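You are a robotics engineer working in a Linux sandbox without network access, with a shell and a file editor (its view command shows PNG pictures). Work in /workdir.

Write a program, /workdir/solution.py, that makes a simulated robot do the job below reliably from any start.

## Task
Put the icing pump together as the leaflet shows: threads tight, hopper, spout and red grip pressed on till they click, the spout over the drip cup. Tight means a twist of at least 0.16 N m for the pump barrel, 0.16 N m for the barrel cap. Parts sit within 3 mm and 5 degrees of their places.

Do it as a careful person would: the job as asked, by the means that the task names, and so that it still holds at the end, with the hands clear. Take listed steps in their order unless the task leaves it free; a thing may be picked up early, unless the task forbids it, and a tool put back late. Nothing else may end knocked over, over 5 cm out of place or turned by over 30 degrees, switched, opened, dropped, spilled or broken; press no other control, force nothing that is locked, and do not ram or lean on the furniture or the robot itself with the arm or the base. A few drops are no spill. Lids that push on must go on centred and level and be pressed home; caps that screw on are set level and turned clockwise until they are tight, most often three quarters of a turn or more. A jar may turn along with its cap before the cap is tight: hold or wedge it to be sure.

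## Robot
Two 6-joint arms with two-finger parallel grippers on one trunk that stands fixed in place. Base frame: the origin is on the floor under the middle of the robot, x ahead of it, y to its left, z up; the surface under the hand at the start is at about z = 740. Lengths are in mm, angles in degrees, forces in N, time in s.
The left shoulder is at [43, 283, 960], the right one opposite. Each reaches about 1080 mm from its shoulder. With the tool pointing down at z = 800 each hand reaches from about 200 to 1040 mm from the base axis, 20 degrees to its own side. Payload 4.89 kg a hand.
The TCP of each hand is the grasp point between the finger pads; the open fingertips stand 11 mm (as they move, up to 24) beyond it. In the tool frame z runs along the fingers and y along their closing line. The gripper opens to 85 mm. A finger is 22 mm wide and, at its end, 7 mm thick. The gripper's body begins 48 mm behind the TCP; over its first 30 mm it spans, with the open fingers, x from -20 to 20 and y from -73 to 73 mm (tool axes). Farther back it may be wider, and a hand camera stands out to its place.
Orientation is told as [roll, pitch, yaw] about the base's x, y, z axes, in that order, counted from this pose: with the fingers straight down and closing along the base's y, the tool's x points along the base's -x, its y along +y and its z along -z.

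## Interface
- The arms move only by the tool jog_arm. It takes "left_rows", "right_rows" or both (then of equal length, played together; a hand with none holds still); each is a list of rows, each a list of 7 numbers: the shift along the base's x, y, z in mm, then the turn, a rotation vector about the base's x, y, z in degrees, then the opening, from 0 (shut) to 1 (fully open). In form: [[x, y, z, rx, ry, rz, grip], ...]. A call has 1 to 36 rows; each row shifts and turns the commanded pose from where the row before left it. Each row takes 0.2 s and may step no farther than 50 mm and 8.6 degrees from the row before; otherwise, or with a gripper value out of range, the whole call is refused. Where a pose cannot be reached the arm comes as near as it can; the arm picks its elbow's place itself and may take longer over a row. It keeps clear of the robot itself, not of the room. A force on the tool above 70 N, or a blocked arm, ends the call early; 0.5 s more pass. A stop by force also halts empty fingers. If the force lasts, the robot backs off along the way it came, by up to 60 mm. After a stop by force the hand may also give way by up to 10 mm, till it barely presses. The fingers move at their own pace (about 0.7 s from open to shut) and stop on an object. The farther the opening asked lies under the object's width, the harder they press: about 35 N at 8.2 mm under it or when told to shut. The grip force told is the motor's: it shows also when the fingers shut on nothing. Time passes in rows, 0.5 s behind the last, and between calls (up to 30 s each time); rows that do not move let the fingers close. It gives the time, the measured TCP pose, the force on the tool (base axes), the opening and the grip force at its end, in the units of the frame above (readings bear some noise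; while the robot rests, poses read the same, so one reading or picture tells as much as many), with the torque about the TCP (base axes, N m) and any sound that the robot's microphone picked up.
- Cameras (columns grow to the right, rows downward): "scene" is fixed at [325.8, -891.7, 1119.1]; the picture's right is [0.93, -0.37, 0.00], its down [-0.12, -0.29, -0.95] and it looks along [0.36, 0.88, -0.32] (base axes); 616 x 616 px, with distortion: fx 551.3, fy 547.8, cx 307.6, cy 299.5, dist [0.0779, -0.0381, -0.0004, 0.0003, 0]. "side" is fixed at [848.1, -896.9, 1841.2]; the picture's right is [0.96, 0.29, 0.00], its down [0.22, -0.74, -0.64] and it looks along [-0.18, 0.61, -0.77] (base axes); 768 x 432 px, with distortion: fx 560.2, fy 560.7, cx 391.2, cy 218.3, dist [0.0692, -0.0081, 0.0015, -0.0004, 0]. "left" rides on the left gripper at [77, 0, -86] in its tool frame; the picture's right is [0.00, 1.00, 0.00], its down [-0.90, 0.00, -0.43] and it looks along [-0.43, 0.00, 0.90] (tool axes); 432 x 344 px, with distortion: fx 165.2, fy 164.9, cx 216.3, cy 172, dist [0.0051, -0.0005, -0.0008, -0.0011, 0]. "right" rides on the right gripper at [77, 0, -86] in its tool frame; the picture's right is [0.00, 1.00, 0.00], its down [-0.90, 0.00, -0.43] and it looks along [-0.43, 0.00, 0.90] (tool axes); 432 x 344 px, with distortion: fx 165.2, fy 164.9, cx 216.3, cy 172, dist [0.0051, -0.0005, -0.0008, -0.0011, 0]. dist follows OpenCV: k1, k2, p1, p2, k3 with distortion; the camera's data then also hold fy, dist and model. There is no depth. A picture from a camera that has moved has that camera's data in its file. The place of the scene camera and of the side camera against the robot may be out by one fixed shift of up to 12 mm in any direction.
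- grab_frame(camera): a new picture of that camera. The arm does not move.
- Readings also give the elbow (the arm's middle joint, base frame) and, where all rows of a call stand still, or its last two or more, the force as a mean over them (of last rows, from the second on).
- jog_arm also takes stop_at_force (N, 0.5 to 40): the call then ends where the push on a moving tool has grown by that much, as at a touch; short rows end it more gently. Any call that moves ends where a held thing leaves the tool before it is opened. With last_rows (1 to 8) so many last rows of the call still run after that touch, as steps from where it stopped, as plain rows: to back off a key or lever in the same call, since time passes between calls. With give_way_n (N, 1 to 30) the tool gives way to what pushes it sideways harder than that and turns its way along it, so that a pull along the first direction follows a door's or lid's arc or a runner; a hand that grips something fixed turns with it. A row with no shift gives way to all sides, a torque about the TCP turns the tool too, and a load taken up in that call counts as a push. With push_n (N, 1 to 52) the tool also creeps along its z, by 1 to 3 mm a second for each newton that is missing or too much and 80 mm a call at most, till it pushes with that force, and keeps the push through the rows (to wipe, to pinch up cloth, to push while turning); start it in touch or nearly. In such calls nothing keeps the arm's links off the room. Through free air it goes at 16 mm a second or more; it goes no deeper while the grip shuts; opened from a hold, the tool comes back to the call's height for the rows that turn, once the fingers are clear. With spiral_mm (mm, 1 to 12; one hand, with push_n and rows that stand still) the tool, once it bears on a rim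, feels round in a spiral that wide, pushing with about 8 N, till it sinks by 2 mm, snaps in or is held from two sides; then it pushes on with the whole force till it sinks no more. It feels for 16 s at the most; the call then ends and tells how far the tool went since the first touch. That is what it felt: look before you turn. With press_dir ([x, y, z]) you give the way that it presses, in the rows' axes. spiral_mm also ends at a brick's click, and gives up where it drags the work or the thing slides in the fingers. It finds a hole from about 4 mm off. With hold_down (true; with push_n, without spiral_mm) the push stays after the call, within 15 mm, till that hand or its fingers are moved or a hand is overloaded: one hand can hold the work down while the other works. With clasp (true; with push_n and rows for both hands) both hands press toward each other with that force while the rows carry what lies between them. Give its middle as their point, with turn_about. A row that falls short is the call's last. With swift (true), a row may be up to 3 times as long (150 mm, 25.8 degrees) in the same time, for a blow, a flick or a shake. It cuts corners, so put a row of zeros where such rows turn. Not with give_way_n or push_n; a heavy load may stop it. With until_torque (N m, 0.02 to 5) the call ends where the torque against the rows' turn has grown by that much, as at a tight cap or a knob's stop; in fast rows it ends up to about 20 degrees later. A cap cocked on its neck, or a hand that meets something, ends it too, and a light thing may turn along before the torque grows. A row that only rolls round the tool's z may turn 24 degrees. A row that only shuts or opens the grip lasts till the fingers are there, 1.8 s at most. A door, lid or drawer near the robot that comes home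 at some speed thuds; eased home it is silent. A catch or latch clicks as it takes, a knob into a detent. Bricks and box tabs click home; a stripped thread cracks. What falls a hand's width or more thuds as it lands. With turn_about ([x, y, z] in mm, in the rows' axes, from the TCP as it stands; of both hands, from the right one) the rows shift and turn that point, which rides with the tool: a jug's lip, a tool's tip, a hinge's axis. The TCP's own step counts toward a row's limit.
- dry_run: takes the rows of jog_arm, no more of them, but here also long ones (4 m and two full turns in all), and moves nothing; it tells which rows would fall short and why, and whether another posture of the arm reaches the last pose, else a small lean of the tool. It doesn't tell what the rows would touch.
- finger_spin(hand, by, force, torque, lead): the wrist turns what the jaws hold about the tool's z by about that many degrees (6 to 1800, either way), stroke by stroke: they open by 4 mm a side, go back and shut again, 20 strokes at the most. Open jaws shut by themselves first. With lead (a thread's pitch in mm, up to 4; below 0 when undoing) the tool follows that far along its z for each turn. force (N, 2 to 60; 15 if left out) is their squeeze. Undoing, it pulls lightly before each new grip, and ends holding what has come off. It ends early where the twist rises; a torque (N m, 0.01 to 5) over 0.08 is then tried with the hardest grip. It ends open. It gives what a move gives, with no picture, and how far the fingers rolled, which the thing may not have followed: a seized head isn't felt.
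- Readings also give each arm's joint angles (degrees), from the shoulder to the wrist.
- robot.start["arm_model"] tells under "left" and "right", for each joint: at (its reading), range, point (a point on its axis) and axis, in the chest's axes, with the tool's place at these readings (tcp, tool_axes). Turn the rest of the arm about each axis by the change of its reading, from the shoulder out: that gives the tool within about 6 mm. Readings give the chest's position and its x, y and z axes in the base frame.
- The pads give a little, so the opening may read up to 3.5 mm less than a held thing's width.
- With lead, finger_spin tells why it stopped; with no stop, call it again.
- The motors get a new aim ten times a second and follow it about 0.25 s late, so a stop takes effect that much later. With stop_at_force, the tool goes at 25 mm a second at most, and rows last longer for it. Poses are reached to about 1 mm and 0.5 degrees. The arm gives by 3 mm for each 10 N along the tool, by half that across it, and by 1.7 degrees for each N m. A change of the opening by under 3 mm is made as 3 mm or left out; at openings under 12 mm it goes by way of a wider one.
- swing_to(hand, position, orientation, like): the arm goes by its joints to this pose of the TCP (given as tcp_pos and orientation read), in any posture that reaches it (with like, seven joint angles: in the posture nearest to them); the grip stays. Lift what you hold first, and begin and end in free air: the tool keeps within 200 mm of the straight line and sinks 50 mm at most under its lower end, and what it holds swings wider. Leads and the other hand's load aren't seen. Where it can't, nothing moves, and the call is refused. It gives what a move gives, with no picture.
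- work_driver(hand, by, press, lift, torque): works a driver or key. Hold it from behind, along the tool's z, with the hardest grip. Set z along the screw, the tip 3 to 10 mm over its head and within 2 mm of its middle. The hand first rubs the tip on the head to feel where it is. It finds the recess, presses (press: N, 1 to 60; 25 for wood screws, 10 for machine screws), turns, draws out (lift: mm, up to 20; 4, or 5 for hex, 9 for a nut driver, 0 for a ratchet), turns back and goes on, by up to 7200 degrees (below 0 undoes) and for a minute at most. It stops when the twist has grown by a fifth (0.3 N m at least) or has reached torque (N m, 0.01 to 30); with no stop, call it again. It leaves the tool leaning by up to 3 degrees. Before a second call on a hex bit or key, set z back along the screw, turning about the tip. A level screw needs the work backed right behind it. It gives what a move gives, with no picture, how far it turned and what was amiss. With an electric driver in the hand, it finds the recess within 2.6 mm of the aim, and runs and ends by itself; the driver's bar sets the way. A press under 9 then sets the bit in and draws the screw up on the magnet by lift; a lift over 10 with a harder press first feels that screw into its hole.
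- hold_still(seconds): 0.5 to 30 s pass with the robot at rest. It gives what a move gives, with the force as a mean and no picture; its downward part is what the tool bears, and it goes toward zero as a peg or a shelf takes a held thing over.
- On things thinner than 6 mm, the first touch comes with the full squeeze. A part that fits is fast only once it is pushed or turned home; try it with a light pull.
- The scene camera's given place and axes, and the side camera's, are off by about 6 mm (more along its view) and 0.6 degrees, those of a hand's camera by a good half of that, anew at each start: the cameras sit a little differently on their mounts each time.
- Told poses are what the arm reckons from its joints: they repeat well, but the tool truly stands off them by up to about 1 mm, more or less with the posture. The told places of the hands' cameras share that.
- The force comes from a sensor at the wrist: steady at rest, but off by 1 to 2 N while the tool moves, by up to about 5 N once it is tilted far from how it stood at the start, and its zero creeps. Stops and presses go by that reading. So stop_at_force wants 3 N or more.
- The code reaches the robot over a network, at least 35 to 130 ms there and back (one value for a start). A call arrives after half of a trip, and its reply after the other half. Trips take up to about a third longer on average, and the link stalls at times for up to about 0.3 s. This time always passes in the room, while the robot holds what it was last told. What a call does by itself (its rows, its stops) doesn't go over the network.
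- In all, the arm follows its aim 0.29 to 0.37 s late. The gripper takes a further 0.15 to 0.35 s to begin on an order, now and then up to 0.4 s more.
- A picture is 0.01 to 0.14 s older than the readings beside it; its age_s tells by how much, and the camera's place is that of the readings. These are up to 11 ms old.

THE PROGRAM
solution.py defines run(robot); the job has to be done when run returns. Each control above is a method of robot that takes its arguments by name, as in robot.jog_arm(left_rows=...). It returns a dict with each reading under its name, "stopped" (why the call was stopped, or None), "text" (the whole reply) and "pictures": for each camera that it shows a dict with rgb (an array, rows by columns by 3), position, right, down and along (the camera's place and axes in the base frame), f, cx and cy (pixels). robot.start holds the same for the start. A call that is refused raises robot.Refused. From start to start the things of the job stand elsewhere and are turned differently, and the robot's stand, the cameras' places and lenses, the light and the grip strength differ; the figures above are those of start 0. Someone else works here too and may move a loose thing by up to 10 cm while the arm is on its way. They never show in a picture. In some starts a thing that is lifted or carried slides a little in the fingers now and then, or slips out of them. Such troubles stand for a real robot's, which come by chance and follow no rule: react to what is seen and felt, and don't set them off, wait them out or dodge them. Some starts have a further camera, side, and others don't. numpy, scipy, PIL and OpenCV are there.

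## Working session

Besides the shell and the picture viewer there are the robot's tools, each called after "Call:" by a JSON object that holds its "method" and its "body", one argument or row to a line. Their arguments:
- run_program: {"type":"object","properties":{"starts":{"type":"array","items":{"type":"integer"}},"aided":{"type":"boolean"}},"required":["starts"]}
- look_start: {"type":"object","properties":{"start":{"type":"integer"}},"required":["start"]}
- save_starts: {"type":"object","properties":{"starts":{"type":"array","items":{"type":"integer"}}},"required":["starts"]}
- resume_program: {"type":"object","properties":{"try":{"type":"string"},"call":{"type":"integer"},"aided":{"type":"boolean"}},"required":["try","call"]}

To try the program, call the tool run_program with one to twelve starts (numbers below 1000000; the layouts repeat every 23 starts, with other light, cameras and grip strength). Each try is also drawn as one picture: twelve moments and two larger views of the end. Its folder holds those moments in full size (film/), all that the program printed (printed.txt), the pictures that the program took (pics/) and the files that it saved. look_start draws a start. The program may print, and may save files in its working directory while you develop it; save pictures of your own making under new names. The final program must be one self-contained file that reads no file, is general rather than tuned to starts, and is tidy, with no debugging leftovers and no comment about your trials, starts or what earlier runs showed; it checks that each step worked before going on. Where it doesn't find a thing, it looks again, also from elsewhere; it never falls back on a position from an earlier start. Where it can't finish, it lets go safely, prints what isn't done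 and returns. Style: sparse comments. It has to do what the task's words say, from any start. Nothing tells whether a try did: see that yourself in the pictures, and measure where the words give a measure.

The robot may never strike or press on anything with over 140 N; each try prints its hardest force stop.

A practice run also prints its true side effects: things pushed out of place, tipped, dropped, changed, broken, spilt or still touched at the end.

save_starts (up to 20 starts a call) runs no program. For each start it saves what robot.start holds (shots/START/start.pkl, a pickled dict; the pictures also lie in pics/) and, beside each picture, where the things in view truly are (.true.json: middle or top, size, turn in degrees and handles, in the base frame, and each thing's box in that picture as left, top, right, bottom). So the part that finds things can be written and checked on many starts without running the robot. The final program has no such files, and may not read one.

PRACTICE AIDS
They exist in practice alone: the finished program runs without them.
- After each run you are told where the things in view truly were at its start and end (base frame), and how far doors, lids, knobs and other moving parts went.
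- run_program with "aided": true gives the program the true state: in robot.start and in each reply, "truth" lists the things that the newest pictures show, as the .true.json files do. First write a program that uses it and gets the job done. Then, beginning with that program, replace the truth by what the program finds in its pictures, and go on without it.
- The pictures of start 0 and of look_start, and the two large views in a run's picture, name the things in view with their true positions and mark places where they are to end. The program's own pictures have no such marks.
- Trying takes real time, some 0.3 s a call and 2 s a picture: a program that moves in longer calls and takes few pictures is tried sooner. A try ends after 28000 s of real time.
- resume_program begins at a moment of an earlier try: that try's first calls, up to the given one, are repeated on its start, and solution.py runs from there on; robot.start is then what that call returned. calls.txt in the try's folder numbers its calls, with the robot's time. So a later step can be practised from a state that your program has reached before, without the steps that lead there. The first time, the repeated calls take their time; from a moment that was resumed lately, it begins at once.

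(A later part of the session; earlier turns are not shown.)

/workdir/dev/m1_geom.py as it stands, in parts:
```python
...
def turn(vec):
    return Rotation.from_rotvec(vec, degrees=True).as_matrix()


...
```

```bash
cd /workdir
head -12 runs/011_start40/calls.txt | tr '\n' ';'; cat dev/m1_geom.py dev/motion0.py > solution.py; cat >> solution.py <<'EOF'
def run(robot):
    def rep(tag, r):
        t=[t for t in robot.grab_frame(camera='scene')['truth'] if t['name'] in('pump barrel','pump base')]
        print(tag, r['time_s'], r['right_tcp_pos'], r['right_orientation'][2], r['right_force'][2], r['right_ft_torque'][2], r['right_width'], r['right_grip_force'], [(a['centre'][2],a['yaw']) for a in t], {k:v for k,v in r.items() if not k.startswith(('left_','right_','chest','right joints')) and k not in('text','truth','pictures','time_s','arm_model')})
    rep('start', robot.start)
    for k in range(3):
        r=robot.finger_spin(hand='right', by=1500, force=20, torque=0.25, lead=2); rep('spin', r)
        if r['right_tcp_pos'][2] < robot.start['right_tcp_pos'][2]-5: break
    r=robot.jog_arm(right_rows=[[0,0,0,0,0,0,0]]); rep('shut', r)
    for k in range(7):
        r=robot.jog_arm(right_rows=[[0,0,0,0,0,-4,0],[0]*7,[0]*7]); rep('step', r)
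EOF
```

```text
1 2.7 s jog_arm;2 6.3 s jog_arm;3 9.0 s jog_arm;4 10.6 s jog_arm;5 17.7 s jog_arm;6 17.8 s grab_frame;7 20.5 s jog_arm;8 28.4 s jog_arm;9 33.4 s jog_arm;10 35.1 s jog_arm;11 38.5 s jog_arm;12 40.0 s jog_arm;
```

```bash
cd /workdir; ls; ls dev runs; cat solution.py | tail -80
```

```text
dev
pics
runs
shots
solution.py
start0
tmp
dev:
base0.py
fitdims.py
m1_geom.py
m2_vision.py
mont.py
motion0.py
rect.py

runs:
003_start1
004_start7
005_start22
006_start22
009_start17
009_start40
009_start45
010_start40
011_start40
011_start45
        span = rel - self.offset * n - short * m
        dist = norm(span)
        lift = np.arccos(np.clip((upper ** 2 + dist ** 2 - fore ** 2) / (2 * upper * dist), -1, 1))[:, None]
        u = upper * (np.cos(lift) * unit(span) + np.sin(lift) * np.cross(unit(span), n))
        wanted = (n, u, span - u, m, z, T[:, :3, 0])
        rest = (self.axes[1], *self.links, self.tool[:3, 2], self.tool[:3, 0])
        R, q = np.tile(np.eye(3), (len(T), 1, 1)), []
        for axis, a, b in zip(self.axes, rest, wanted):
            k, a = R @ axis, R @ a
            d = np.degrees(np.arctan2(dot(np.cross(a, b), k), dot(a, b) - dot(a, k) * dot(b, k)))
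            R = turn(k * d[:, None]) @ R
            q.append(d)
        middle = (self.low + self.high) / 2
        q = middle + wrap(self.at + np.array(q).T - middle)
        slack = np.minimum(q - self.low, self.high - q).min(1)
        slack = np.minimum(slack, (upper + fore - dist) / 2 - 5)
        return q, np.minimum(slack, 90 - abs(abs(q[:, 4]) - 90) - 15)

import pickle
class Hand:
    def __init__(self, rig, side):
        self.rig, self.side = rig, side
        self.chain = Chain(rig.now["arm_model"][side], np.array(rig.now["chest position"]))
        self.aim, self.opening = self.pose, 1.0
    def read(self, key): return self.rig.now[f"{self.side}_{key}"]
    @property
    def pose(self):
        return pose(self.read("tcp_pos"), Rotation.from_euler("xyz", self.read("orientation"), degrees=True).as_matrix() @ DOWN)
    @property
    def joints(self): return np.array(self.read("joint angles"))[self.chain.live]
    def play(self, path, still=1, **opts):
        rows, prev = [], self.aim
        for T in path:
            rows.append([*(T[:3, 3] - prev[:3, 3]), *turn_of(T[:3, :3] @ prev[:3, :3].T), self.opening]); prev = T
        rows += [[0] * 6 + [self.opening]] * still
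        for i in range(0, len(rows), 36):
            r = self.rig.now = self.rig.robot.jog_arm(**{self.side + "_rows": [[float(v) for v in r] for r in rows[i:i + 36]]}, **opts)
            if r['stopped']: print('   STOPPED', r['stopped']); break
        off = self.pose[:3,3]-prev[:3,3]
        self.aim = self.pose if (r['stopped'] or opts.get('push_n') or norm(off)>1.5) else shifted(prev, 0.4*off)
        return r
    def line(self, A, B, step=40, ang=7.5):
        (qa, qb), _ = self.chain.solve([A, B])
        n = int(max(1, np.ceil(norm(B[:3, 3] - A[:3, 3]) / step)))
        while True:
            path = [pose(A[:3, 3] + (B[:3, 3] - A[:3, 3]) * t, self.chain.forward(qa + (qb - qa) * t)[0][:3, :3]) for t in np.arange(1, n + 1) / n]
            if max(norm(turn_of(a[:3, :3] @ b[:3, :3].T)) for a, b in zip([A] + path, path)) <= ang: return path
            n += 1 + n // 8
    def go(self, *goals, step=40, still=1, **opts):
        path, A = [], self.aim
        for B in goals:
            if self.chain.solve(B)[1][0] < 0: print('   UNREACHABLE', B[:3,3], self.chain.solve(B))
            path += self.line(A, B, step); A = B
        return self.play(path, still, **opts)
    def over(self, B, z=960, **k):
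        A = self.aim
        return self.go(shifted(A, Z * max(0, z - A[2, 3])), shifted(B, Z * max(0, z - B[2, 3])), B, **k)
    def grip(self, w):
        self.opening = float(np.clip(w / 85, 0, 1)); self.play([], 1)
        return self.read('width')
    def pic(self, cam=None):
        cam = cam or self.side
        return self.rig.robot.grab_frame(camera=cam)['pictures'][cam]
class Rig:
    def __init__(self, robot):
        self.robot, self.now = robot, robot.start
        self.left, self.right = Hand(self, 'left'), Hand(self, 'right')
def top(p, yaw=0): return pose(p, turn(Z * yaw) @ DOWN)
def tip(w): return 11 + 57.15 * (np.sqrt(1 - ((w / 2 - 5.9) / 57.15) ** 2) - 0.767)
def run(robot):
    def rep(tag, r):
        t=[t for t in robot.grab_frame(camera='scene')['truth'] if t['name'] in('pump barrel','pump base')]
        print(tag, r['time_s'], r['right_tcp_pos'], r['right_orientation'][2], r['right_force'][2], r['right_ft_torque'][2], r['right_width'], r['right_grip_force'], [(a['centre'][2],a['yaw']) for a in t], {k:v for k,v in r.items() if not k.startswith(('left_','right_','chest','right joints')) and k not in('text','truth','pictures','time_s','arm_model')})
    rep('start', robot.start)
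    for k in range(3):
        r=robot.finger_spin(hand='right', by=1500, force=20, torque=0.25, lead=2); rep('spin', r)
        if r['right_tcp_pos'][2] < robot.start['right_tcp_pos'][2]-5: break
    r=robot.jog_arm(right_rows=[[0,0,0,0,0,0,0]]); rep('shut', r)
    for k in range(7):
        r=robot.jog_arm(right_rows=[[0,0,0,0,0,-4,0],[0]*7,[0]*7]); rep('step', r)
```

```bash
cd /workdir; cat dev/m1_geom.py; cat dev/m2_vision.py
```

```text
"""Assembles the icing pump in the leaflet's order, finding every part with the hand cameras."""
import cv2
import numpy as np
from scipy import ndimage
from scipy.spatial.transform import Rotation

# ---------------------------------------------------------------- geometry (mm, degrees)

X, Y, Z = np.eye(3)
DOWN = np.diag([-1.0, 1.0, -1.0])


def turn(vec):
    return Rotation.from_rotvec(vec, degrees=True).as_matrix()


def turn_of(rot):
    return Rotation.from_matrix(rot).as_rotvec(degrees=True)


def norm(v):
    return np.linalg.norm(v, axis=-1)


def unit(v):
    v = np.asarray(v, float)
    return v / np.maximum(norm(v), 1e-9)[..., None]


def dot(a, b):
    return (a * b).sum(-1)


def angle(a, b):
    return np.degrees(np.arccos(np.clip(dot(unit(a), unit(b)), -1, 1)))


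def heading(v):
    return np.degrees(np.arctan2(v[1], v[0]))


def wrap(deg):
    return (deg + 180) % 360 - 180


def pose(pos=(0, 0, 0), rot=np.eye(3)):
    T = np.eye(4)
    T[:3, :3], T[:3, 3] = rot, pos
    return T


def inverse(T):
    return pose(-T[:3, 3] @ T[:3, :3], T[:3, :3].T)


def apply(T, pts):
    return np.asarray(pts, float) @ T[:3, :3].T + T[:3, 3]


def shifted(T, by):
    return pose(T[:3, 3] + by, T[:3, :3])


def spin(deg):
    return pose(rot=turn(Z * deg))


def tilt_of(T):
    return angle(T[:3, 2], Z)


def swing(a, b):
    """The shortest rotation that takes direction a to direction b."""
    axis = np.cross(a, b)
    if norm(axis) < 1e-9:
        axis = np.cross(a, X if abs(a[0]) < 0.9 else Y)
    return turn(unit(axis) * angle(a, b))


class Chain:
    """Kinematics of one arm, in the posture (elbow up, wrist unflipped) that it starts in."""

    def __init__(self, model, chest):
        live = [i for i, a in enumerate(model["axis"]) if norm(np.array(a)) > 0.5]
        self.live = live
        self.at = np.array(model["at"])[live]
        self.low, self.high = np.array(model["range"])[live].T
        self.points = np.array(model["point"])[live] + chest
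        self.axes = unit(np.array(model["axis"])[live])
        self.tool = pose(np.array(model["tcp"]) + chest, Rotation.from_matrix(np.array(model["tool_axes"]).T).as_matrix())
        p, n = self.points, self.axes[1]
        self.reach = dot(self.tool[:3, 3] - p[4], self.tool[:3, 2])
        wrist = self.tool[:3, 3] - self.reach * self.tool[:3, 2]
        self.offset = dot(wrist - p[0], n)
        self.links = [v - dot(v, n) * n for v in (p[2] - p[1], p[3] - p[2], wrist - p[3])]
        self.flip = np.sign(dot(np.cross(n, self.tool[:3, 2]), self.links[2]))

    def forward(self, q):
        """The tool's pose and the points along the arm."""
        T, joints = np.eye(4), []
        for p, a, d in zip(self.points, self.axes, q - self.at):
            joints.append(apply(T, p))
            R = turn(a * d)
            T = T @ pose(p - R @ p, R)
        return T @ self.tool, np.array(joints)

    def solve(self, T):
        """Joint angles for a stack of tool poses, and how far each is from any limit (below 0: out of reach)."""
        T = np.asarray(T).reshape(-1, 4, 4)
        z = T[:, :3, 2]
        rel = T[:, :3, 3] - self.reach * z - self.points[0]
        az = np.arctan2(rel[:, 1], rel[:, 0]) - np.arcsin(np.clip(self.offset / norm(rel[:, :2]), -1, 1))
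        ahead = np.stack([np.cos(az), np.sin(az), 0 * az], 1)
        n = np.cross(Z, ahead)
        m = self.flip * unit(np.cross(n, z))
        upper, fore, short = (norm(v) for v in self.links)
        span = rel - self.offset * n - short * m
        dist = norm(span)
        lift = np.arccos(np.clip((upper ** 2 + dist ** 2 - fore ** 2) / (2 * upper * dist), -1, 1))[:, None]
        u = upper * (np.cos(lift) * unit(span) + np.sin(lift) * np.cross(unit(span), n))
        wanted = (n, u, span - u, m, z, T[:, :3, 0])
        rest = (self.axes[1], *self.links, self.tool[:3, 2], self.tool[:3, 0])
        R, q = np.tile(np.eye(3), (len(T), 1, 1)), []
        for axis, a, b in zip(self.axes, rest, wanted):
            k, a = R @ axis, R @ a
            d = np.degrees(np.arctan2(dot(np.cross(a, b), k), dot(a, b) - dot(a, k) * dot(b, k)))
            R = turn(k * d[:, None]) @ R
            q.append(d)
        middle = (self.low + self.high) / 2
        q = middle + wrap(self.at + np.array(q).T - middle)
        slack = np.minimum(q - self.low, self.high - q).min(1)
        slack = np.minimum(slack, (upper + fore - dist) / 2 - 5)
        return q, np.minimum(slack, 90 - abs(abs(q[:, 4]) - 90) - 15)


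# ---------------------------------------------------------------- shapes and their outlines

class Shape:
    """A rigid thing made of turned pieces and boxes, which knows its edges as seen from any place."""

    CELL = 0.25

    def __init__(self):
        self.rings, self.walls, self.lines, self.turned, self.boxes, self.hull = [], [], [], [], [], []

    def lathe(self, profile, place=np.eye(4), soft=(), clear=False):
        """Adds the solid whose section is the (r, z) profile; points listed in soft make no edge."""
        p = np.array(profile, float)
        self.rings += [(place, r, z) for i, (r, z) in enumerate(p) if r > 0 and i not in soft]
        self.walls += [(place, *a, *b) for a, b in zip(p, p[1:]) if b[1] > a[1] and a[0] + b[0] > 0]
        self.hull += [(place, r, z) for r, z in p if r > 0]
        if not clear:
            low = p[:, 1].min()
            mask = np.zeros((np.ptp(p[:, 1]) / self.CELL + 12).astype(int) * np.array([1, 0]) + [0, int(p[:, 0].max() / self.CELL) + 12], np.uint8)
            cv2.fillPoly(mask, [np.int32(((p - [0, low]) / self.CELL + [0, 4]) * 16)], 1, shift=4)
            self.turned.append((inverse(place), low, cv2.erode(mask, np.ones((3, 3), np.uint8)) > 0))
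        return self

    def rod(self, a, b, r):
        a, b = np.array(a, float), np.array(b, float)
        return self.lathe([(0, 0), (r, 0), (r, norm(b - a)), (0, norm(b - a))], pose(a, swing(Z, unit(b - a))), soft=(1, 2))

    def box(self, low, high, trim=0.0):
        low, high = np.array(low, float), np.array(high, float)
        self.boxes.append((low + 0.3, high - 0.3))
        for z in (low[2], high[2]):
            self.lines += [([low[0] + trim, y, z], [high[0] - trim, y, z]) for y in (low[1], high[1])]
            self.lines += [([x, low[1] + trim, z], [x, high[1] - trim, z]) for x in (low[0], high[0])]
        return self

    def holds(self, pts):
        inside = np.zeros(pts.shape[:-1], bool)
        for back, low, mask in self.turned:
            p = apply(back, pts)
            row = np.clip((p[..., 2] - low) / self.CELL + 4.5, 0, mask.shape[0] - 1).astype(int)
            col = np.minimum(np.hypot(p[..., 0], p[..., 1]) / self.CELL + 0.5, mask.shape[1] - 1).astype(int)
            inside |= mask[row, col]
        for low, high in self.boxes:
            inside |= ((pts > low) & (pts < high)).all(-1)
        return inside

    def hides(self, pts, eye):
        steps = np.cumsum(np.linspace(0.7, 4.0, 45))
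        return self.holds(pts[:, None] + unit(eye - pts)[:, None] * steps[:, None]).any(1)

    def outline(self, eye, gap):
        """Points on the edges seen from eye, about gap apart, and the edges' directions there."""
        pts, ways, lines = [], [], list(self.lines)
        for place, r, z in self.rings:
            t = np.linspace(0, 2 * np.pi, max(8, int(2 * np.pi * r / gap)), endpoint=False)
            pts.append(apply(place, np.c_[r * np.cos(t), r * np.sin(t), z + 0 * t]))
            ways.append(np.c_[-np.sin(t), np.cos(t), 0 * t] @ place[:3, :3].T)
        for place, r0, z0, r1, z1 in self.walls:
            e = apply(inverse(place), eye)
            c = (r0 + (r1 - r0) / (z1 - z0) * (e[2] - z0)) / max(np.hypot(e[0], e[1]), 1e-6)
            if abs(c) < 1:
                for t in np.arctan2(e[1], e[0]) + np.arccos(c) * np.array([1, -1]):
                    lines.append(apply(place, [[r * np.cos(t), r * np.sin(t), z] for r, z in ((r0, z0), (r1, z1))]))
        for a, b in np.array(lines).reshape(-1, 2, 3):
            n = int(round(norm(b - a) / gap))
            pts.append(a + np.outer((np.arange(n) + 0.5) / max(n, 1), b - a))
            ways.append(np.tile(unit(b - a), (n, 1)))
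        pts, ways = np.vstack(pts), np.vstack(ways)
        seen = ~self.hides(pts, eye)
        return pts[seen], ways[seen]
```

Call:
{"method": "resume_program", "body": {
  "try": "011_start40",
  "call": 7,
  "aided": true
}}

```text
start 40: the program ran to its end; ended at 136 s after 23 calls; force stops 0; side effects: pump barrel is still touched; picture: runs/012_start40/film.png
truly, at the start (base frame, mm): pump base middle [602.0, 25.0, 777.0], turned 46.0 degrees; inlet valve middle [569.0, 444.0, 769.0], turned 175.0 degrees; outlet valve middle [619.0, 223.0, 769.0], turned -142.0 degrees; gasket ring middle [641.0, 366.0, 754.0], turned 99.0 degrees; hopper lid middle [490.0, 363.0, 755.0], turned 178.0 degrees; drip cup middle [686.0, 218.0, 765.0], turned 169.0 degrees; piston middle [672.0, -284.0, 800.0], turned -166.0 degrees; stroke collar middle [518.0, -331.0, 751.0], turned 85.0 degrees; hopper middle [720.0, 458.0, 794.0], turned 96.0 degrees; pump barrel middle [765.0, -212.0, 787.0], turned -88.0 degrees; barrel cap middle [513.0, -189.0, 753.0], turned -54.0 degrees; plunger grip middle [554.0, -420.0, 765.0], turned -10.0 degrees; spout middle [819.0, -307.0, 757.0], turned -149.0 degrees; hopper board middle [677.0, 336.0, 751.0], turned -92.0 degrees; barrel board middle [677.0, -291.0, 756.0], turned -88.0 degrees; pump leaflet middle [935.0, 30.0, 873.0], turned -90.0 degrees
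truly, at the end (base frame, mm): pump base middle [602.0, 25.0, 777.0], turned 46.0 degrees; inlet valve middle [569.0, 444.0, 769.0], turned 175.0 degrees; outlet valve middle [619.0, 223.0, 769.0], turned -142.0 degrees; gasket ring middle [641.0, 366.0, 754.0], turned 99.0 degrees; hopper lid middle [490.0, 363.0, 755.0], turned 178.0 degrees; drip cup middle [686.0, 218.0, 765.0], turned 169.0 degrees; piston middle [672.0, -284.0, 800.0], turned -166.0 degrees; stroke collar middle [518.0, -331.0, 751.0], turned 85.0 degrees; hopper middle [720.0, 458.0, 794.0], turned 96.0 degrees; pump barrel middle [587.0, 53.0, 828.0], turned 62.0 degrees; barrel cap middle [513.0, -189.0, 753.0], turned -54.0 degrees; plunger grip middle [554.0, -420.0, 765.0], turned -10.0 degrees; spout middle [819.0, -307.0, 757.0], turned -149.0 degrees; hopper board middle [677.0, 336.0, 751.0], turned -92.0 degrees; pump leaflet middle [935.0, 30.0, 873.0], turned -90.0 degrees; barrel board middle [677.0, -291.0, 756.0], turned -88.0 degrees
start 20.5 [587.0, 53.3, 874.1] 150.2 0.7 0.01 40.0 35.6 [(777.0, 46.0), (834.0, 63.0)] {'stopped': "stopped in row 10 (right hand): the force on the tool changed by as much as was asked; the commanded pose now lies on the row's line, as far along as the tool got", 'stopped in row 10 (right hand)': "the force on the tool changed by as much as was asked; the commanded pose now lies on the row's line, as far along as the tool got"}
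spin 97.4 [587.5, 53.5, 869.5] 26.7 -0.2 0.01 60.3 0.1 [(777.0, 46.0), (828.0, 70.0)] {'stopped': 'the twist at the wrist rose to the torque asked for', 'fingers rolled': 1063.0, 'strokes': 8}
spin 110.4 [587.6, 53.5, 869.7] 22.9 -0.3 -0.01 58.1 0.0 [(777.0, 46.0), (828.0, 67.0)] {'stopped': 'the twist at the wrist rose to the torque asked for', 'fingers rolled': 0.0, 'strokes': 2}
spin 123.6 [587.9, 53.6, 869.8] 21.2 -0.6 0.01 58.1 0.1 [(777.0, 46.0), (828.0, 65.0)] {'stopped': 'the twist at the wrist rose to the torque asked for', 'fingers rolled': 0.0, 'strokes': 2}
shut 125.9 [587.9, 53.6, 869.8] 21.2 -0.3 -0.01 38.9 39.5 [(777.0, 46.0), (828.0, 65.0)] {'stopped': None}
step 127.4 [588.0, 53.6, 869.8] 18.0 -0.1 0.32 38.9 39.2 [(777.0, 46.0), (828.0, 62.0)] {'stopped': None}
step 128.8 [588.1, 53.7, 869.8] 14.8 -0.3 0.87 38.9 39.5 [(777.0, 46.0), (828.0, 62.0)] {'stopped': None}
step 130.3 [588.0, 53.6, 869.7] 10.6 -0.8 0.69 39.6 39.5 [(777.0, 46.0), (828.0, 62.0)] {'stopped': None}
step 131.8 [588.0, 53.5, 869.7] 6.4 -0.5 0.63 40.0 39.8 [(777.0, 46.0), (828.0, 62.0)] {'stopped': None}
step 133.2 [587.9, 53.4, 869.6] 2.0 -0.1 0.5 40.0 40.2 [(777.0, 46.0), (828.0, 62.0)] {'stopped': None}
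step 134.7 [587.9, 53.4, 869.6] -2.1 -0.1 0.35 39.6 40.2 [(777.0, 46.0), (828.0, 62.0)] {'stopped': None}
step 136.2 [587.8, 53.3, 869.7] -6.4 0.2 0.26 39.6 39.6 [(777.0, 46.0), (828.0, 62.0)] {'stopped': None}
```

```bash
cd /workdir
cat dev/mont.py; ls runs/005_start22/pics | head -40 | tr '\n' ' '; python dev/mont.py tmp/m.png 3 1.0 shots/0/pics/000_right.png shots/3/pics/000_right.png shots/5/pics/000_left.png shots/9/pics/000_right.png shots/12/pics/000_left.png shots/20/pics/000_right.png
```

```text
import sys
from PIL import Image, ImageDraw
import os
def mont(files, out, cols=3, scale=1.0, crop=None):
    ims=[Image.open(f).convert('RGB') for f in files]
    if crop: ims=[i.crop(crop) for i in ims]
    ims=[i.resize((int(i.width*scale),int(i.height*scale)),Image.BICUBIC) for i in ims]
    w=max(i.width for i in ims); h=max(i.height for i in ims)
    rows=(len(ims)+cols-1)//cols
    W=Image.new('RGB',(w*cols,h*rows))
    for k,i in enumerate(ims):
        ImageDraw.Draw(i).text((2,2),os.path.basename(files[k]),fill=(255,0,255))
        W.paste(i,(w*(k%cols),h*(k//cols)))
    W.save(out)
if __name__=='__main__':
    out=sys.argv[1]; cols=int(sys.argv[2]); scale=float(sys.argv[3]); fs=sys.argv[4:]; crop=None
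    if fs[0].startswith('crop='): crop=tuple(map(int,fs[0][5:].split(','))); fs=fs[1:]
    mont(fs,out,cols,scale,crop)
000_left.json 000_left.png 000_right.json 000_right.png 000_scene.json 000_scene.png 000_side.json 000_side.png 021_right.json 021_right.png 027_right.json 027_right.png 033_right.json 033_right.png 039_right.json 039_right.png 045_right.json 045_right.png 051_right.json 051_right.png 057_right.json 057_right.png 063_right.json 063_right.png 068_right.json 068_right.png 076_left.json 076_left.png 082_left.json 082_left.png 087_left.json 087_left.png 093_left.json 093_left.png 099_left.json 099_left.png 105_left.json 105_left.png 
```

View /workdir/tmp/m.png

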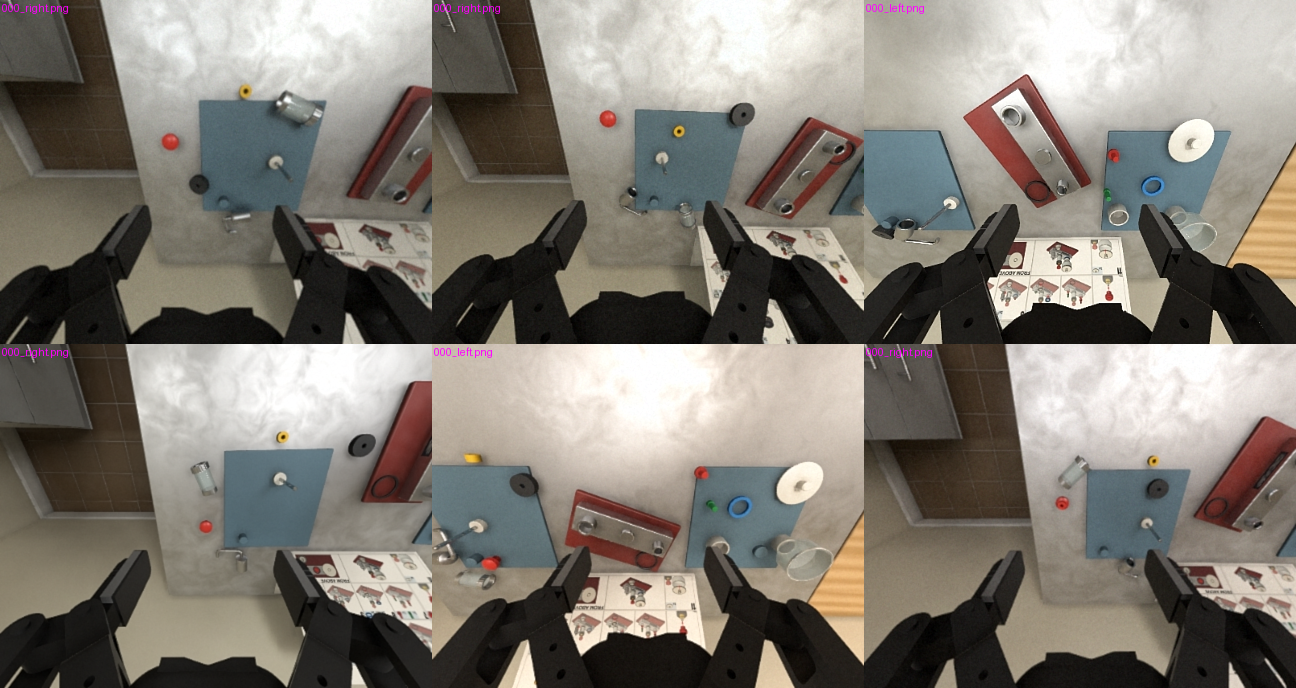

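```bash
cd /workdir; python dev/mont.py tmp/m.png 5 1.25 crop=116,30,316,230 $(ls runs/005_start22/pics/0[2-9]*.png runs/005_start22/pics/1*.png); cat runs/005_start22/pics/021_right.json; echo; cat dev/fitdims.py
```

```text
{"position": [536.2, 24.2, 945.3], "right": [0.0063, 1.0, 0.0015], "down": [0.8989, -0.0063, 0.438], "along": [0.438, -0.0014, -0.899], "f": 165.2, "cx": 216.3, "cy": 172.0, "fy": 164.9, "dist": [0.0051, -0.0005, -0.0008, -0.0011, 0], "model": "radial", "age_s": 0.111}
import pickle, json, sys
exec(open('/workdir/dev/m1_geom.py').read()); exec(open('/workdir/dev/m2_vision.py').read())
from scipy.optimize import least_squares
def campose(p): return pose(p['position'], Rotation.from_matrix(np.array([p['right'],p['down'],p['along']]).T).as_matrix())
def proj(p, C, P):
    d=apply(inverse(C),P); x=d[...,0]/d[...,2]; y=d[...,1]/d[...,2]
    k1,k2,p1,p2,k3=p['dist']; r2=x*x+y*y; f=1+k1*r2+k2*r2*r2
    return np.stack([p['cx']+p['f']*(x*f+2*p1*x*y+p2*(r2+2*x*x)),p['cy']+p['fy']*(y*f+p1*(r2+2*y*y)+2*p2*x*y)],-1)
def draw(p,C,shape,T,scale,gap=0.6,box=None):
    pts,_=shape.outline(apply(inverse(T),C[:3,3]),gap); uv=proj(p,C,apply(T,pts))
    im=cv2.resize(p['rgb'],None,fx=scale,fy=scale,interpolation=cv2.INTER_CUBIC)
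    for u,v in (uv+0.5)*scale-0.5:
        if 0<=u<im.shape[1]-1 and 0<=v<im.shape[0]-1: im[int(round(v)),int(round(u))]=(255,0,255)
    if box:
        c=((uv.min(0)+uv.max(0))/2*scale).astype(int); im=np.pad(im,((box,box),(box,box),(0,0)))[c[1]+box//2:c[1]+box+box//2,c[0]+box//2:c[0]+box+box//2]
    return im
def save(ims,cols,f):
    from PIL import Image
    h=max(i.shape[0] for i in ims); w=max(i.shape[1] for i in ims); W=np.zeros((h*((len(ims)+cols-1)//cols),w*cols,3),np.uint8)
    for k,i in enumerate(ims): W[h*(k//cols):h*(k//cols)+i.shape[0],w*(k%cols):w*(k%cols)+i.shape[1]]=i
    Image.fromarray(W).save(f)
def edges(p,C,shape,T,R,gap):
    pts,w=shape.outline(apply(inverse(T),C[:3,3]),gap); P=apply(T,pts); uv=proj(p,C,P); t=unit(proj(p,C,apply(T,pts+w*0.1))-uv); n=t[:,::-1]*[1,-1]
    if 'im' not in p: p['im']=cv2.GaussianBlur(np.sqrt(p['rgb'].astype(np.float32)/255),(0,0),0.6)
    H,W=p['im'].shape[:2]; ok=(uv[:,0]>R+2)&(uv[:,0]<W-R-2)&(uv[:,1]>R+2)&(uv[:,1]<(H-R-2 if W>500 else 195))
    pts,w,uv,t,n=pts[ok],w[ok],uv[ok],t[ok],n[ok]
    if not len(pts): return pts,uv,n,np.zeros(0)
    s=np.arange(-R-1,R+1.01,0.5); prof=0
    for k in (-1,0,1):
        g=(uv[:,None]+n[:,None]*s[:,None]+k*t[:,None]).astype(np.float32); prof=prof+cv2.remap(p['im'],g[...,0],g[...,1],cv2.INTER_CUBIC)/3
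    d=norm(prof[:,2:]-prof[:,:-2]); s=s[1:-1]
    pk=(d[:,1:-1]>=d[:,2:])&(d[:,1:-1]>d[:,:-2]); sc=pk*np.minimum(d[:,1:-1],0.08)*np.exp(-0.5*(s[1:-1]/(0.5*R))**2); i=sc.argmax(1)+1; r=np.arange(len(i))
    a,b,c=d[r,i-1],d[r,i],d[r,i+1]; o=s[i]+0.25*(a-c)/np.minimum(a-2*b+c,-1e-6)
    wt=np.clip((b-0.008)/0.04,0,1)*(sc.max(1)>0)
    return pts,uv+n*np.clip(o,-R,R)[:,None],n,wt
def move(T,x): return T@pose(x[:3],turn(x[3:6]))
class Fixed:
    """outline with a fixed sampling, for differentiating by dimensions"""
    def __init__(s, shape): s.s=shape
    def raw(s, eye):
        pts,ways=[],[]; sh=s.s
        for place,r,z in sh.rings:
            t=np.linspace(0,2*np.pi,40,endpoint=False)
            pts.append(apply(place,np.c_[r*np.cos(t),r*np.sin(t),z+0*t])); ways.append(np.c_[-np.sin(t),np.cos(t),0*t]@place[:3,:3].T)
        ok=[np.ones(40*len(sh.rings),bool)]
        L=[]
        for place,r0,z0,r1,z1 in sh.walls:
            e=apply(inverse(place),eye); c=(r0+(r1-r0)/(z1-z0)*(e[2]-z0))/max(np.hypot(e[0],e[1]),1e-6)
            for t in np.arctan2(e[1],e[0])+np.arccos(np.clip(c,-1,1))*np.array([1,-1]):
                a,b=apply(place,[[r*np.cos(t),r*np.sin(t),z] for r,z in((r0,z0),(r1,z1))]); L.append((a,b,8,abs(c)<1 and z1-z0>2.5))
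        L+=[(np.array(a,float),np.array(b,float),40,True) for a,b in sh.lines]
        for a,b,n,k in L:
            pts.append(a+np.outer((np.arange(n)+0.5)/n,b-a)); ways.append(np.tile(unit(b-a),(n,1))); ok.append(np.full(n,k))
        return np.vstack(pts),np.vstack(ways),np.concatenate(ok)
    def outline(s,eye,gap):
        p,w,ok=s.raw(eye); s.all=p; k=ok&~s.s.hides(p,eye); return p[k],w[k]
def bundle(make, dims, obs, nx, place, prior, Rs=(6,4,3,2,2,1.5), dsig=2.0, x0=None):
    """obs: pics; place(x,i)->(C,T)"""
    keys=list(dims); d0=np.array([dims[k] for k in keys],float); v=np.r_[np.zeros(nx) if x0 is None else x0,d0]
    for it,R in enumerate(Rs):
        F=Fixed(make(**dict(zip(keys,v[nx:])))); data=[]
        for i,p in enumerate(obs):
            C,T=place(v[:nx],i); pts,uv,n,wt=edges(p,C,F,T,R,0)
            idx=np.array([np.argmin(norm(F.all-q)) for q in pts],int); data.append((idx,uv,n,wt))
        cache={}
        def res(v):
            key=v[nx:].tobytes()
            if key not in cache: cache[key]=Fixed(make(**dict(zip(keys,v[nx:]))))
            F=cache[key]; out=[]
            for i,(p,(idx,uv,n,wt)) in enumerate(zip(obs,data)):
                C,T=place(v[:nx],i); a=F.raw(apply(inverse(T),C[:3,3]))[0][idx]
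                out.append(dot(proj(p,C,apply(T,a))-uv,n)*wt)
            return np.concatenate(out+[v[:nx]/prior*0.3,(v[nx:]-d0)/dsig*(30 if it<2 else 0.3)])
        r=least_squares(res,v,loss='cauchy',f_scale=R/4,max_nfev=6,diff_step=None); v=r.x
    print('med res',np.median(abs(r.fun)).round(3))
    return v[:nx],dict(zip(keys,[round(float(a),2) for a in v[nx:]]))
```

View /workdir/tmp/m.png

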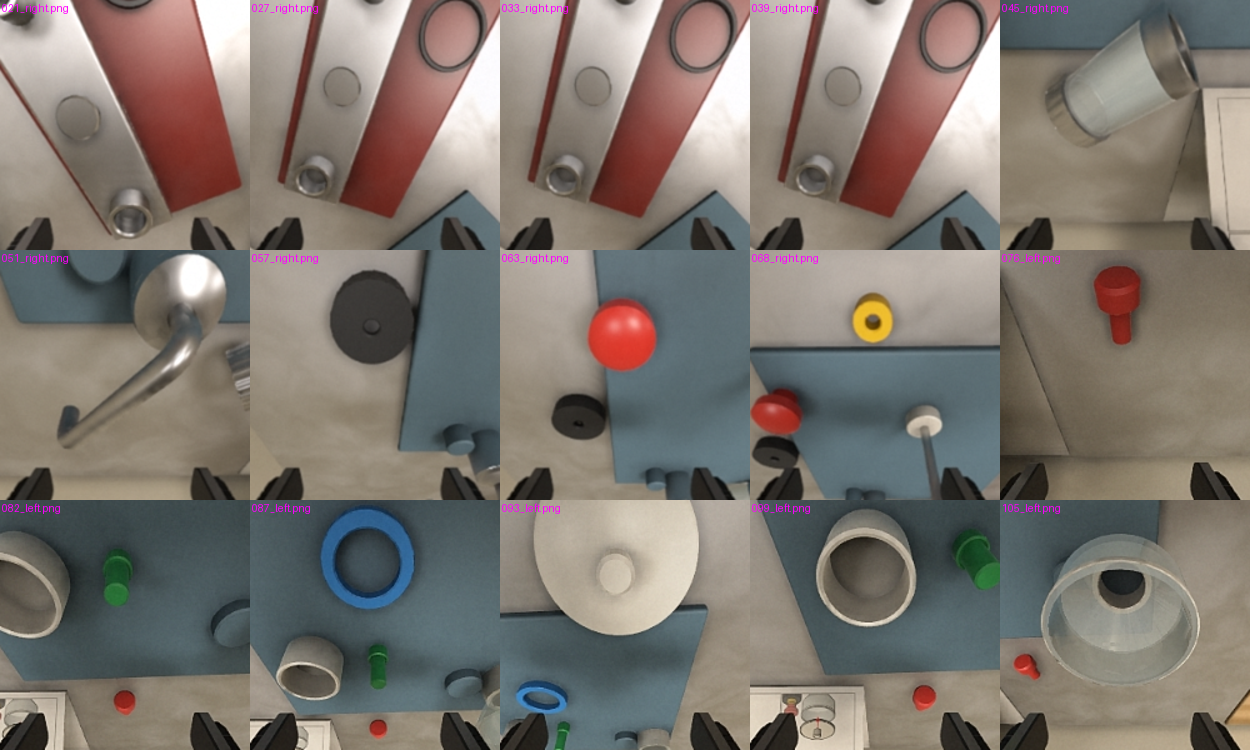

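```bash
cd /workdir; python dev/mont.py tmp/m.png 3 0.75 shots/0/pics/000_scene.png shots/21/pics/000_scene.png shots/5/pics/000_scene.png; python - <<'E'
import json,glob,pickle
for s in list(range(23))+[40,45,63,1001,2002,3003]:
    T={}
    for f in glob.glob(f'shots/{s}/pics/*.true.json'):
        j=json.load(open(f))
        for t in (j if isinstance(j,list) else j.get('things',[])): T[t['name']]=t
    st=pickle.load(open(f'shots/{s}/start.pkl','rb'))
    print(s,[ (T[k]['centre'],T[k]['yaw']) for k in('pump base','pump leaflet') if k in T], st['chest position'])
E
```

```text
0 [([648.0, 61.0, 777.0], 172.0)] [0.1, 0.0, 959.9]
1 [([694.0, -16.0, 777.0], -92.0)] [-0.2, -0.1, 960.0]
2 [([662.0, 87.0, 777.0], 0.0)] [-0.2, -0.1, 960.1]
3 [([714.0, 98.0, 777.0], 161.0)] [0.1, 0.0, 960.0]
4 [([608.0, 81.0, 777.0], 119.0)] [-0.0, 0.1, 960.2]
5 [([582.0, 46.0, 777.0], 29.0)] [-0.1, 0.0, 959.9]
6 [([613.0, 56.0, 777.0], 171.0)] [-0.1, -0.1, 960.2]
7 [([606.0, 17.0, 777.0], -76.0), ([945.0, 27.0, 873.0], -91.0)] [0.1, 0.1, 960.0]
8 [([635.0, -59.0, 777.0], 15.0)] [0.1, 0.2, 960.2]
9 [([540.0, 179.0, 777.0], -1.0)] [-0.1, -0.1, 960.2]
10 [([590.0, 80.0, 777.0], 167.0), ([990.0, 116.0, 873.0], -92.0)] [-0.0, -0.1, 960.0]
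11 [([640.0, -23.0, 777.0], 25.0)] [-0.0, 0.1, 960.0]
12 [([704.0, -13.0, 777.0], 69.0), ([935.0, -20.0, 873.0], -90.0)] [-0.0, 0.1, 960.0]
13 [([533.0, -22.0, 777.0], -83.0), ([941.0, -23.0, 873.0], -88.0)] [0.2, -0.1, 960.1]
14 [([626.0, 54.0, 777.0], -176.0), ([989.0, 91.0, 873.0], -91.0)] [0.0, -0.2, 960.1]
15 [([612.0, 26.0, 777.0], -103.0)] [-0.1, -0.1, 959.9]
16 [([613.0, 11.0, 777.0], 29.0), ([941.0, 36.0, 873.0], -91.0)] [0.0, 0.1, 960.1]
17 [([602.0, 25.0, 777.0], 46.0), ([935.0, 30.0, 873.0], -90.0)] [0.2, -0.1, 960.0]
18 [([723.0, 71.0, 777.0], -79.0)] [0.2, -0.0, 960.1]
19 [([692.0, 44.0, 777.0], -110.0)] [-0.0, -0.1, 960.1]
20 [([619.0, -40.0, 777.0], -19.0)] [-0.1, 0.1, 959.9]
21 [([732.0, -64.0, 777.0], 9.0)] [-0.1, -0.0, 960.0]
22 [([553.0, 25.0, 777.0], -155.0)] [-0.0, 0.1, 959.9]
40 [([602.0, 25.0, 777.0], 46.0), ([935.0, 30.0, 873.0], -90.0)] [-0.2, -0.0, 960.0]
45 [([553.0, 25.0, 777.0], -155.0), ([935.0, 30.0, 873.0], -90.0)] [0.1, 0.0, 960.0]
63 [([602.0, 25.0, 777.0], 46.0), ([935.0, 30.0, 873.0], -90.0)] [0.1, 0.0, 959.9]
1001 [([704.0, -13.0, 777.0], 69.0), ([935.0, -20.0, 873.0], -90.0)] [0.0, 0.1, 959.9]
2002 [([694.0, -16.0, 777.0], -92.0), ([985.0, -20.0, 873.0], -90.0)] [-0.2, 0.1, 959.8]
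3003 [([533.0, -22.0, 777.0], -83.0), ([941.0, -23.0, 873.0], -88.0)] [0.0, 0.1, 959.9]
```

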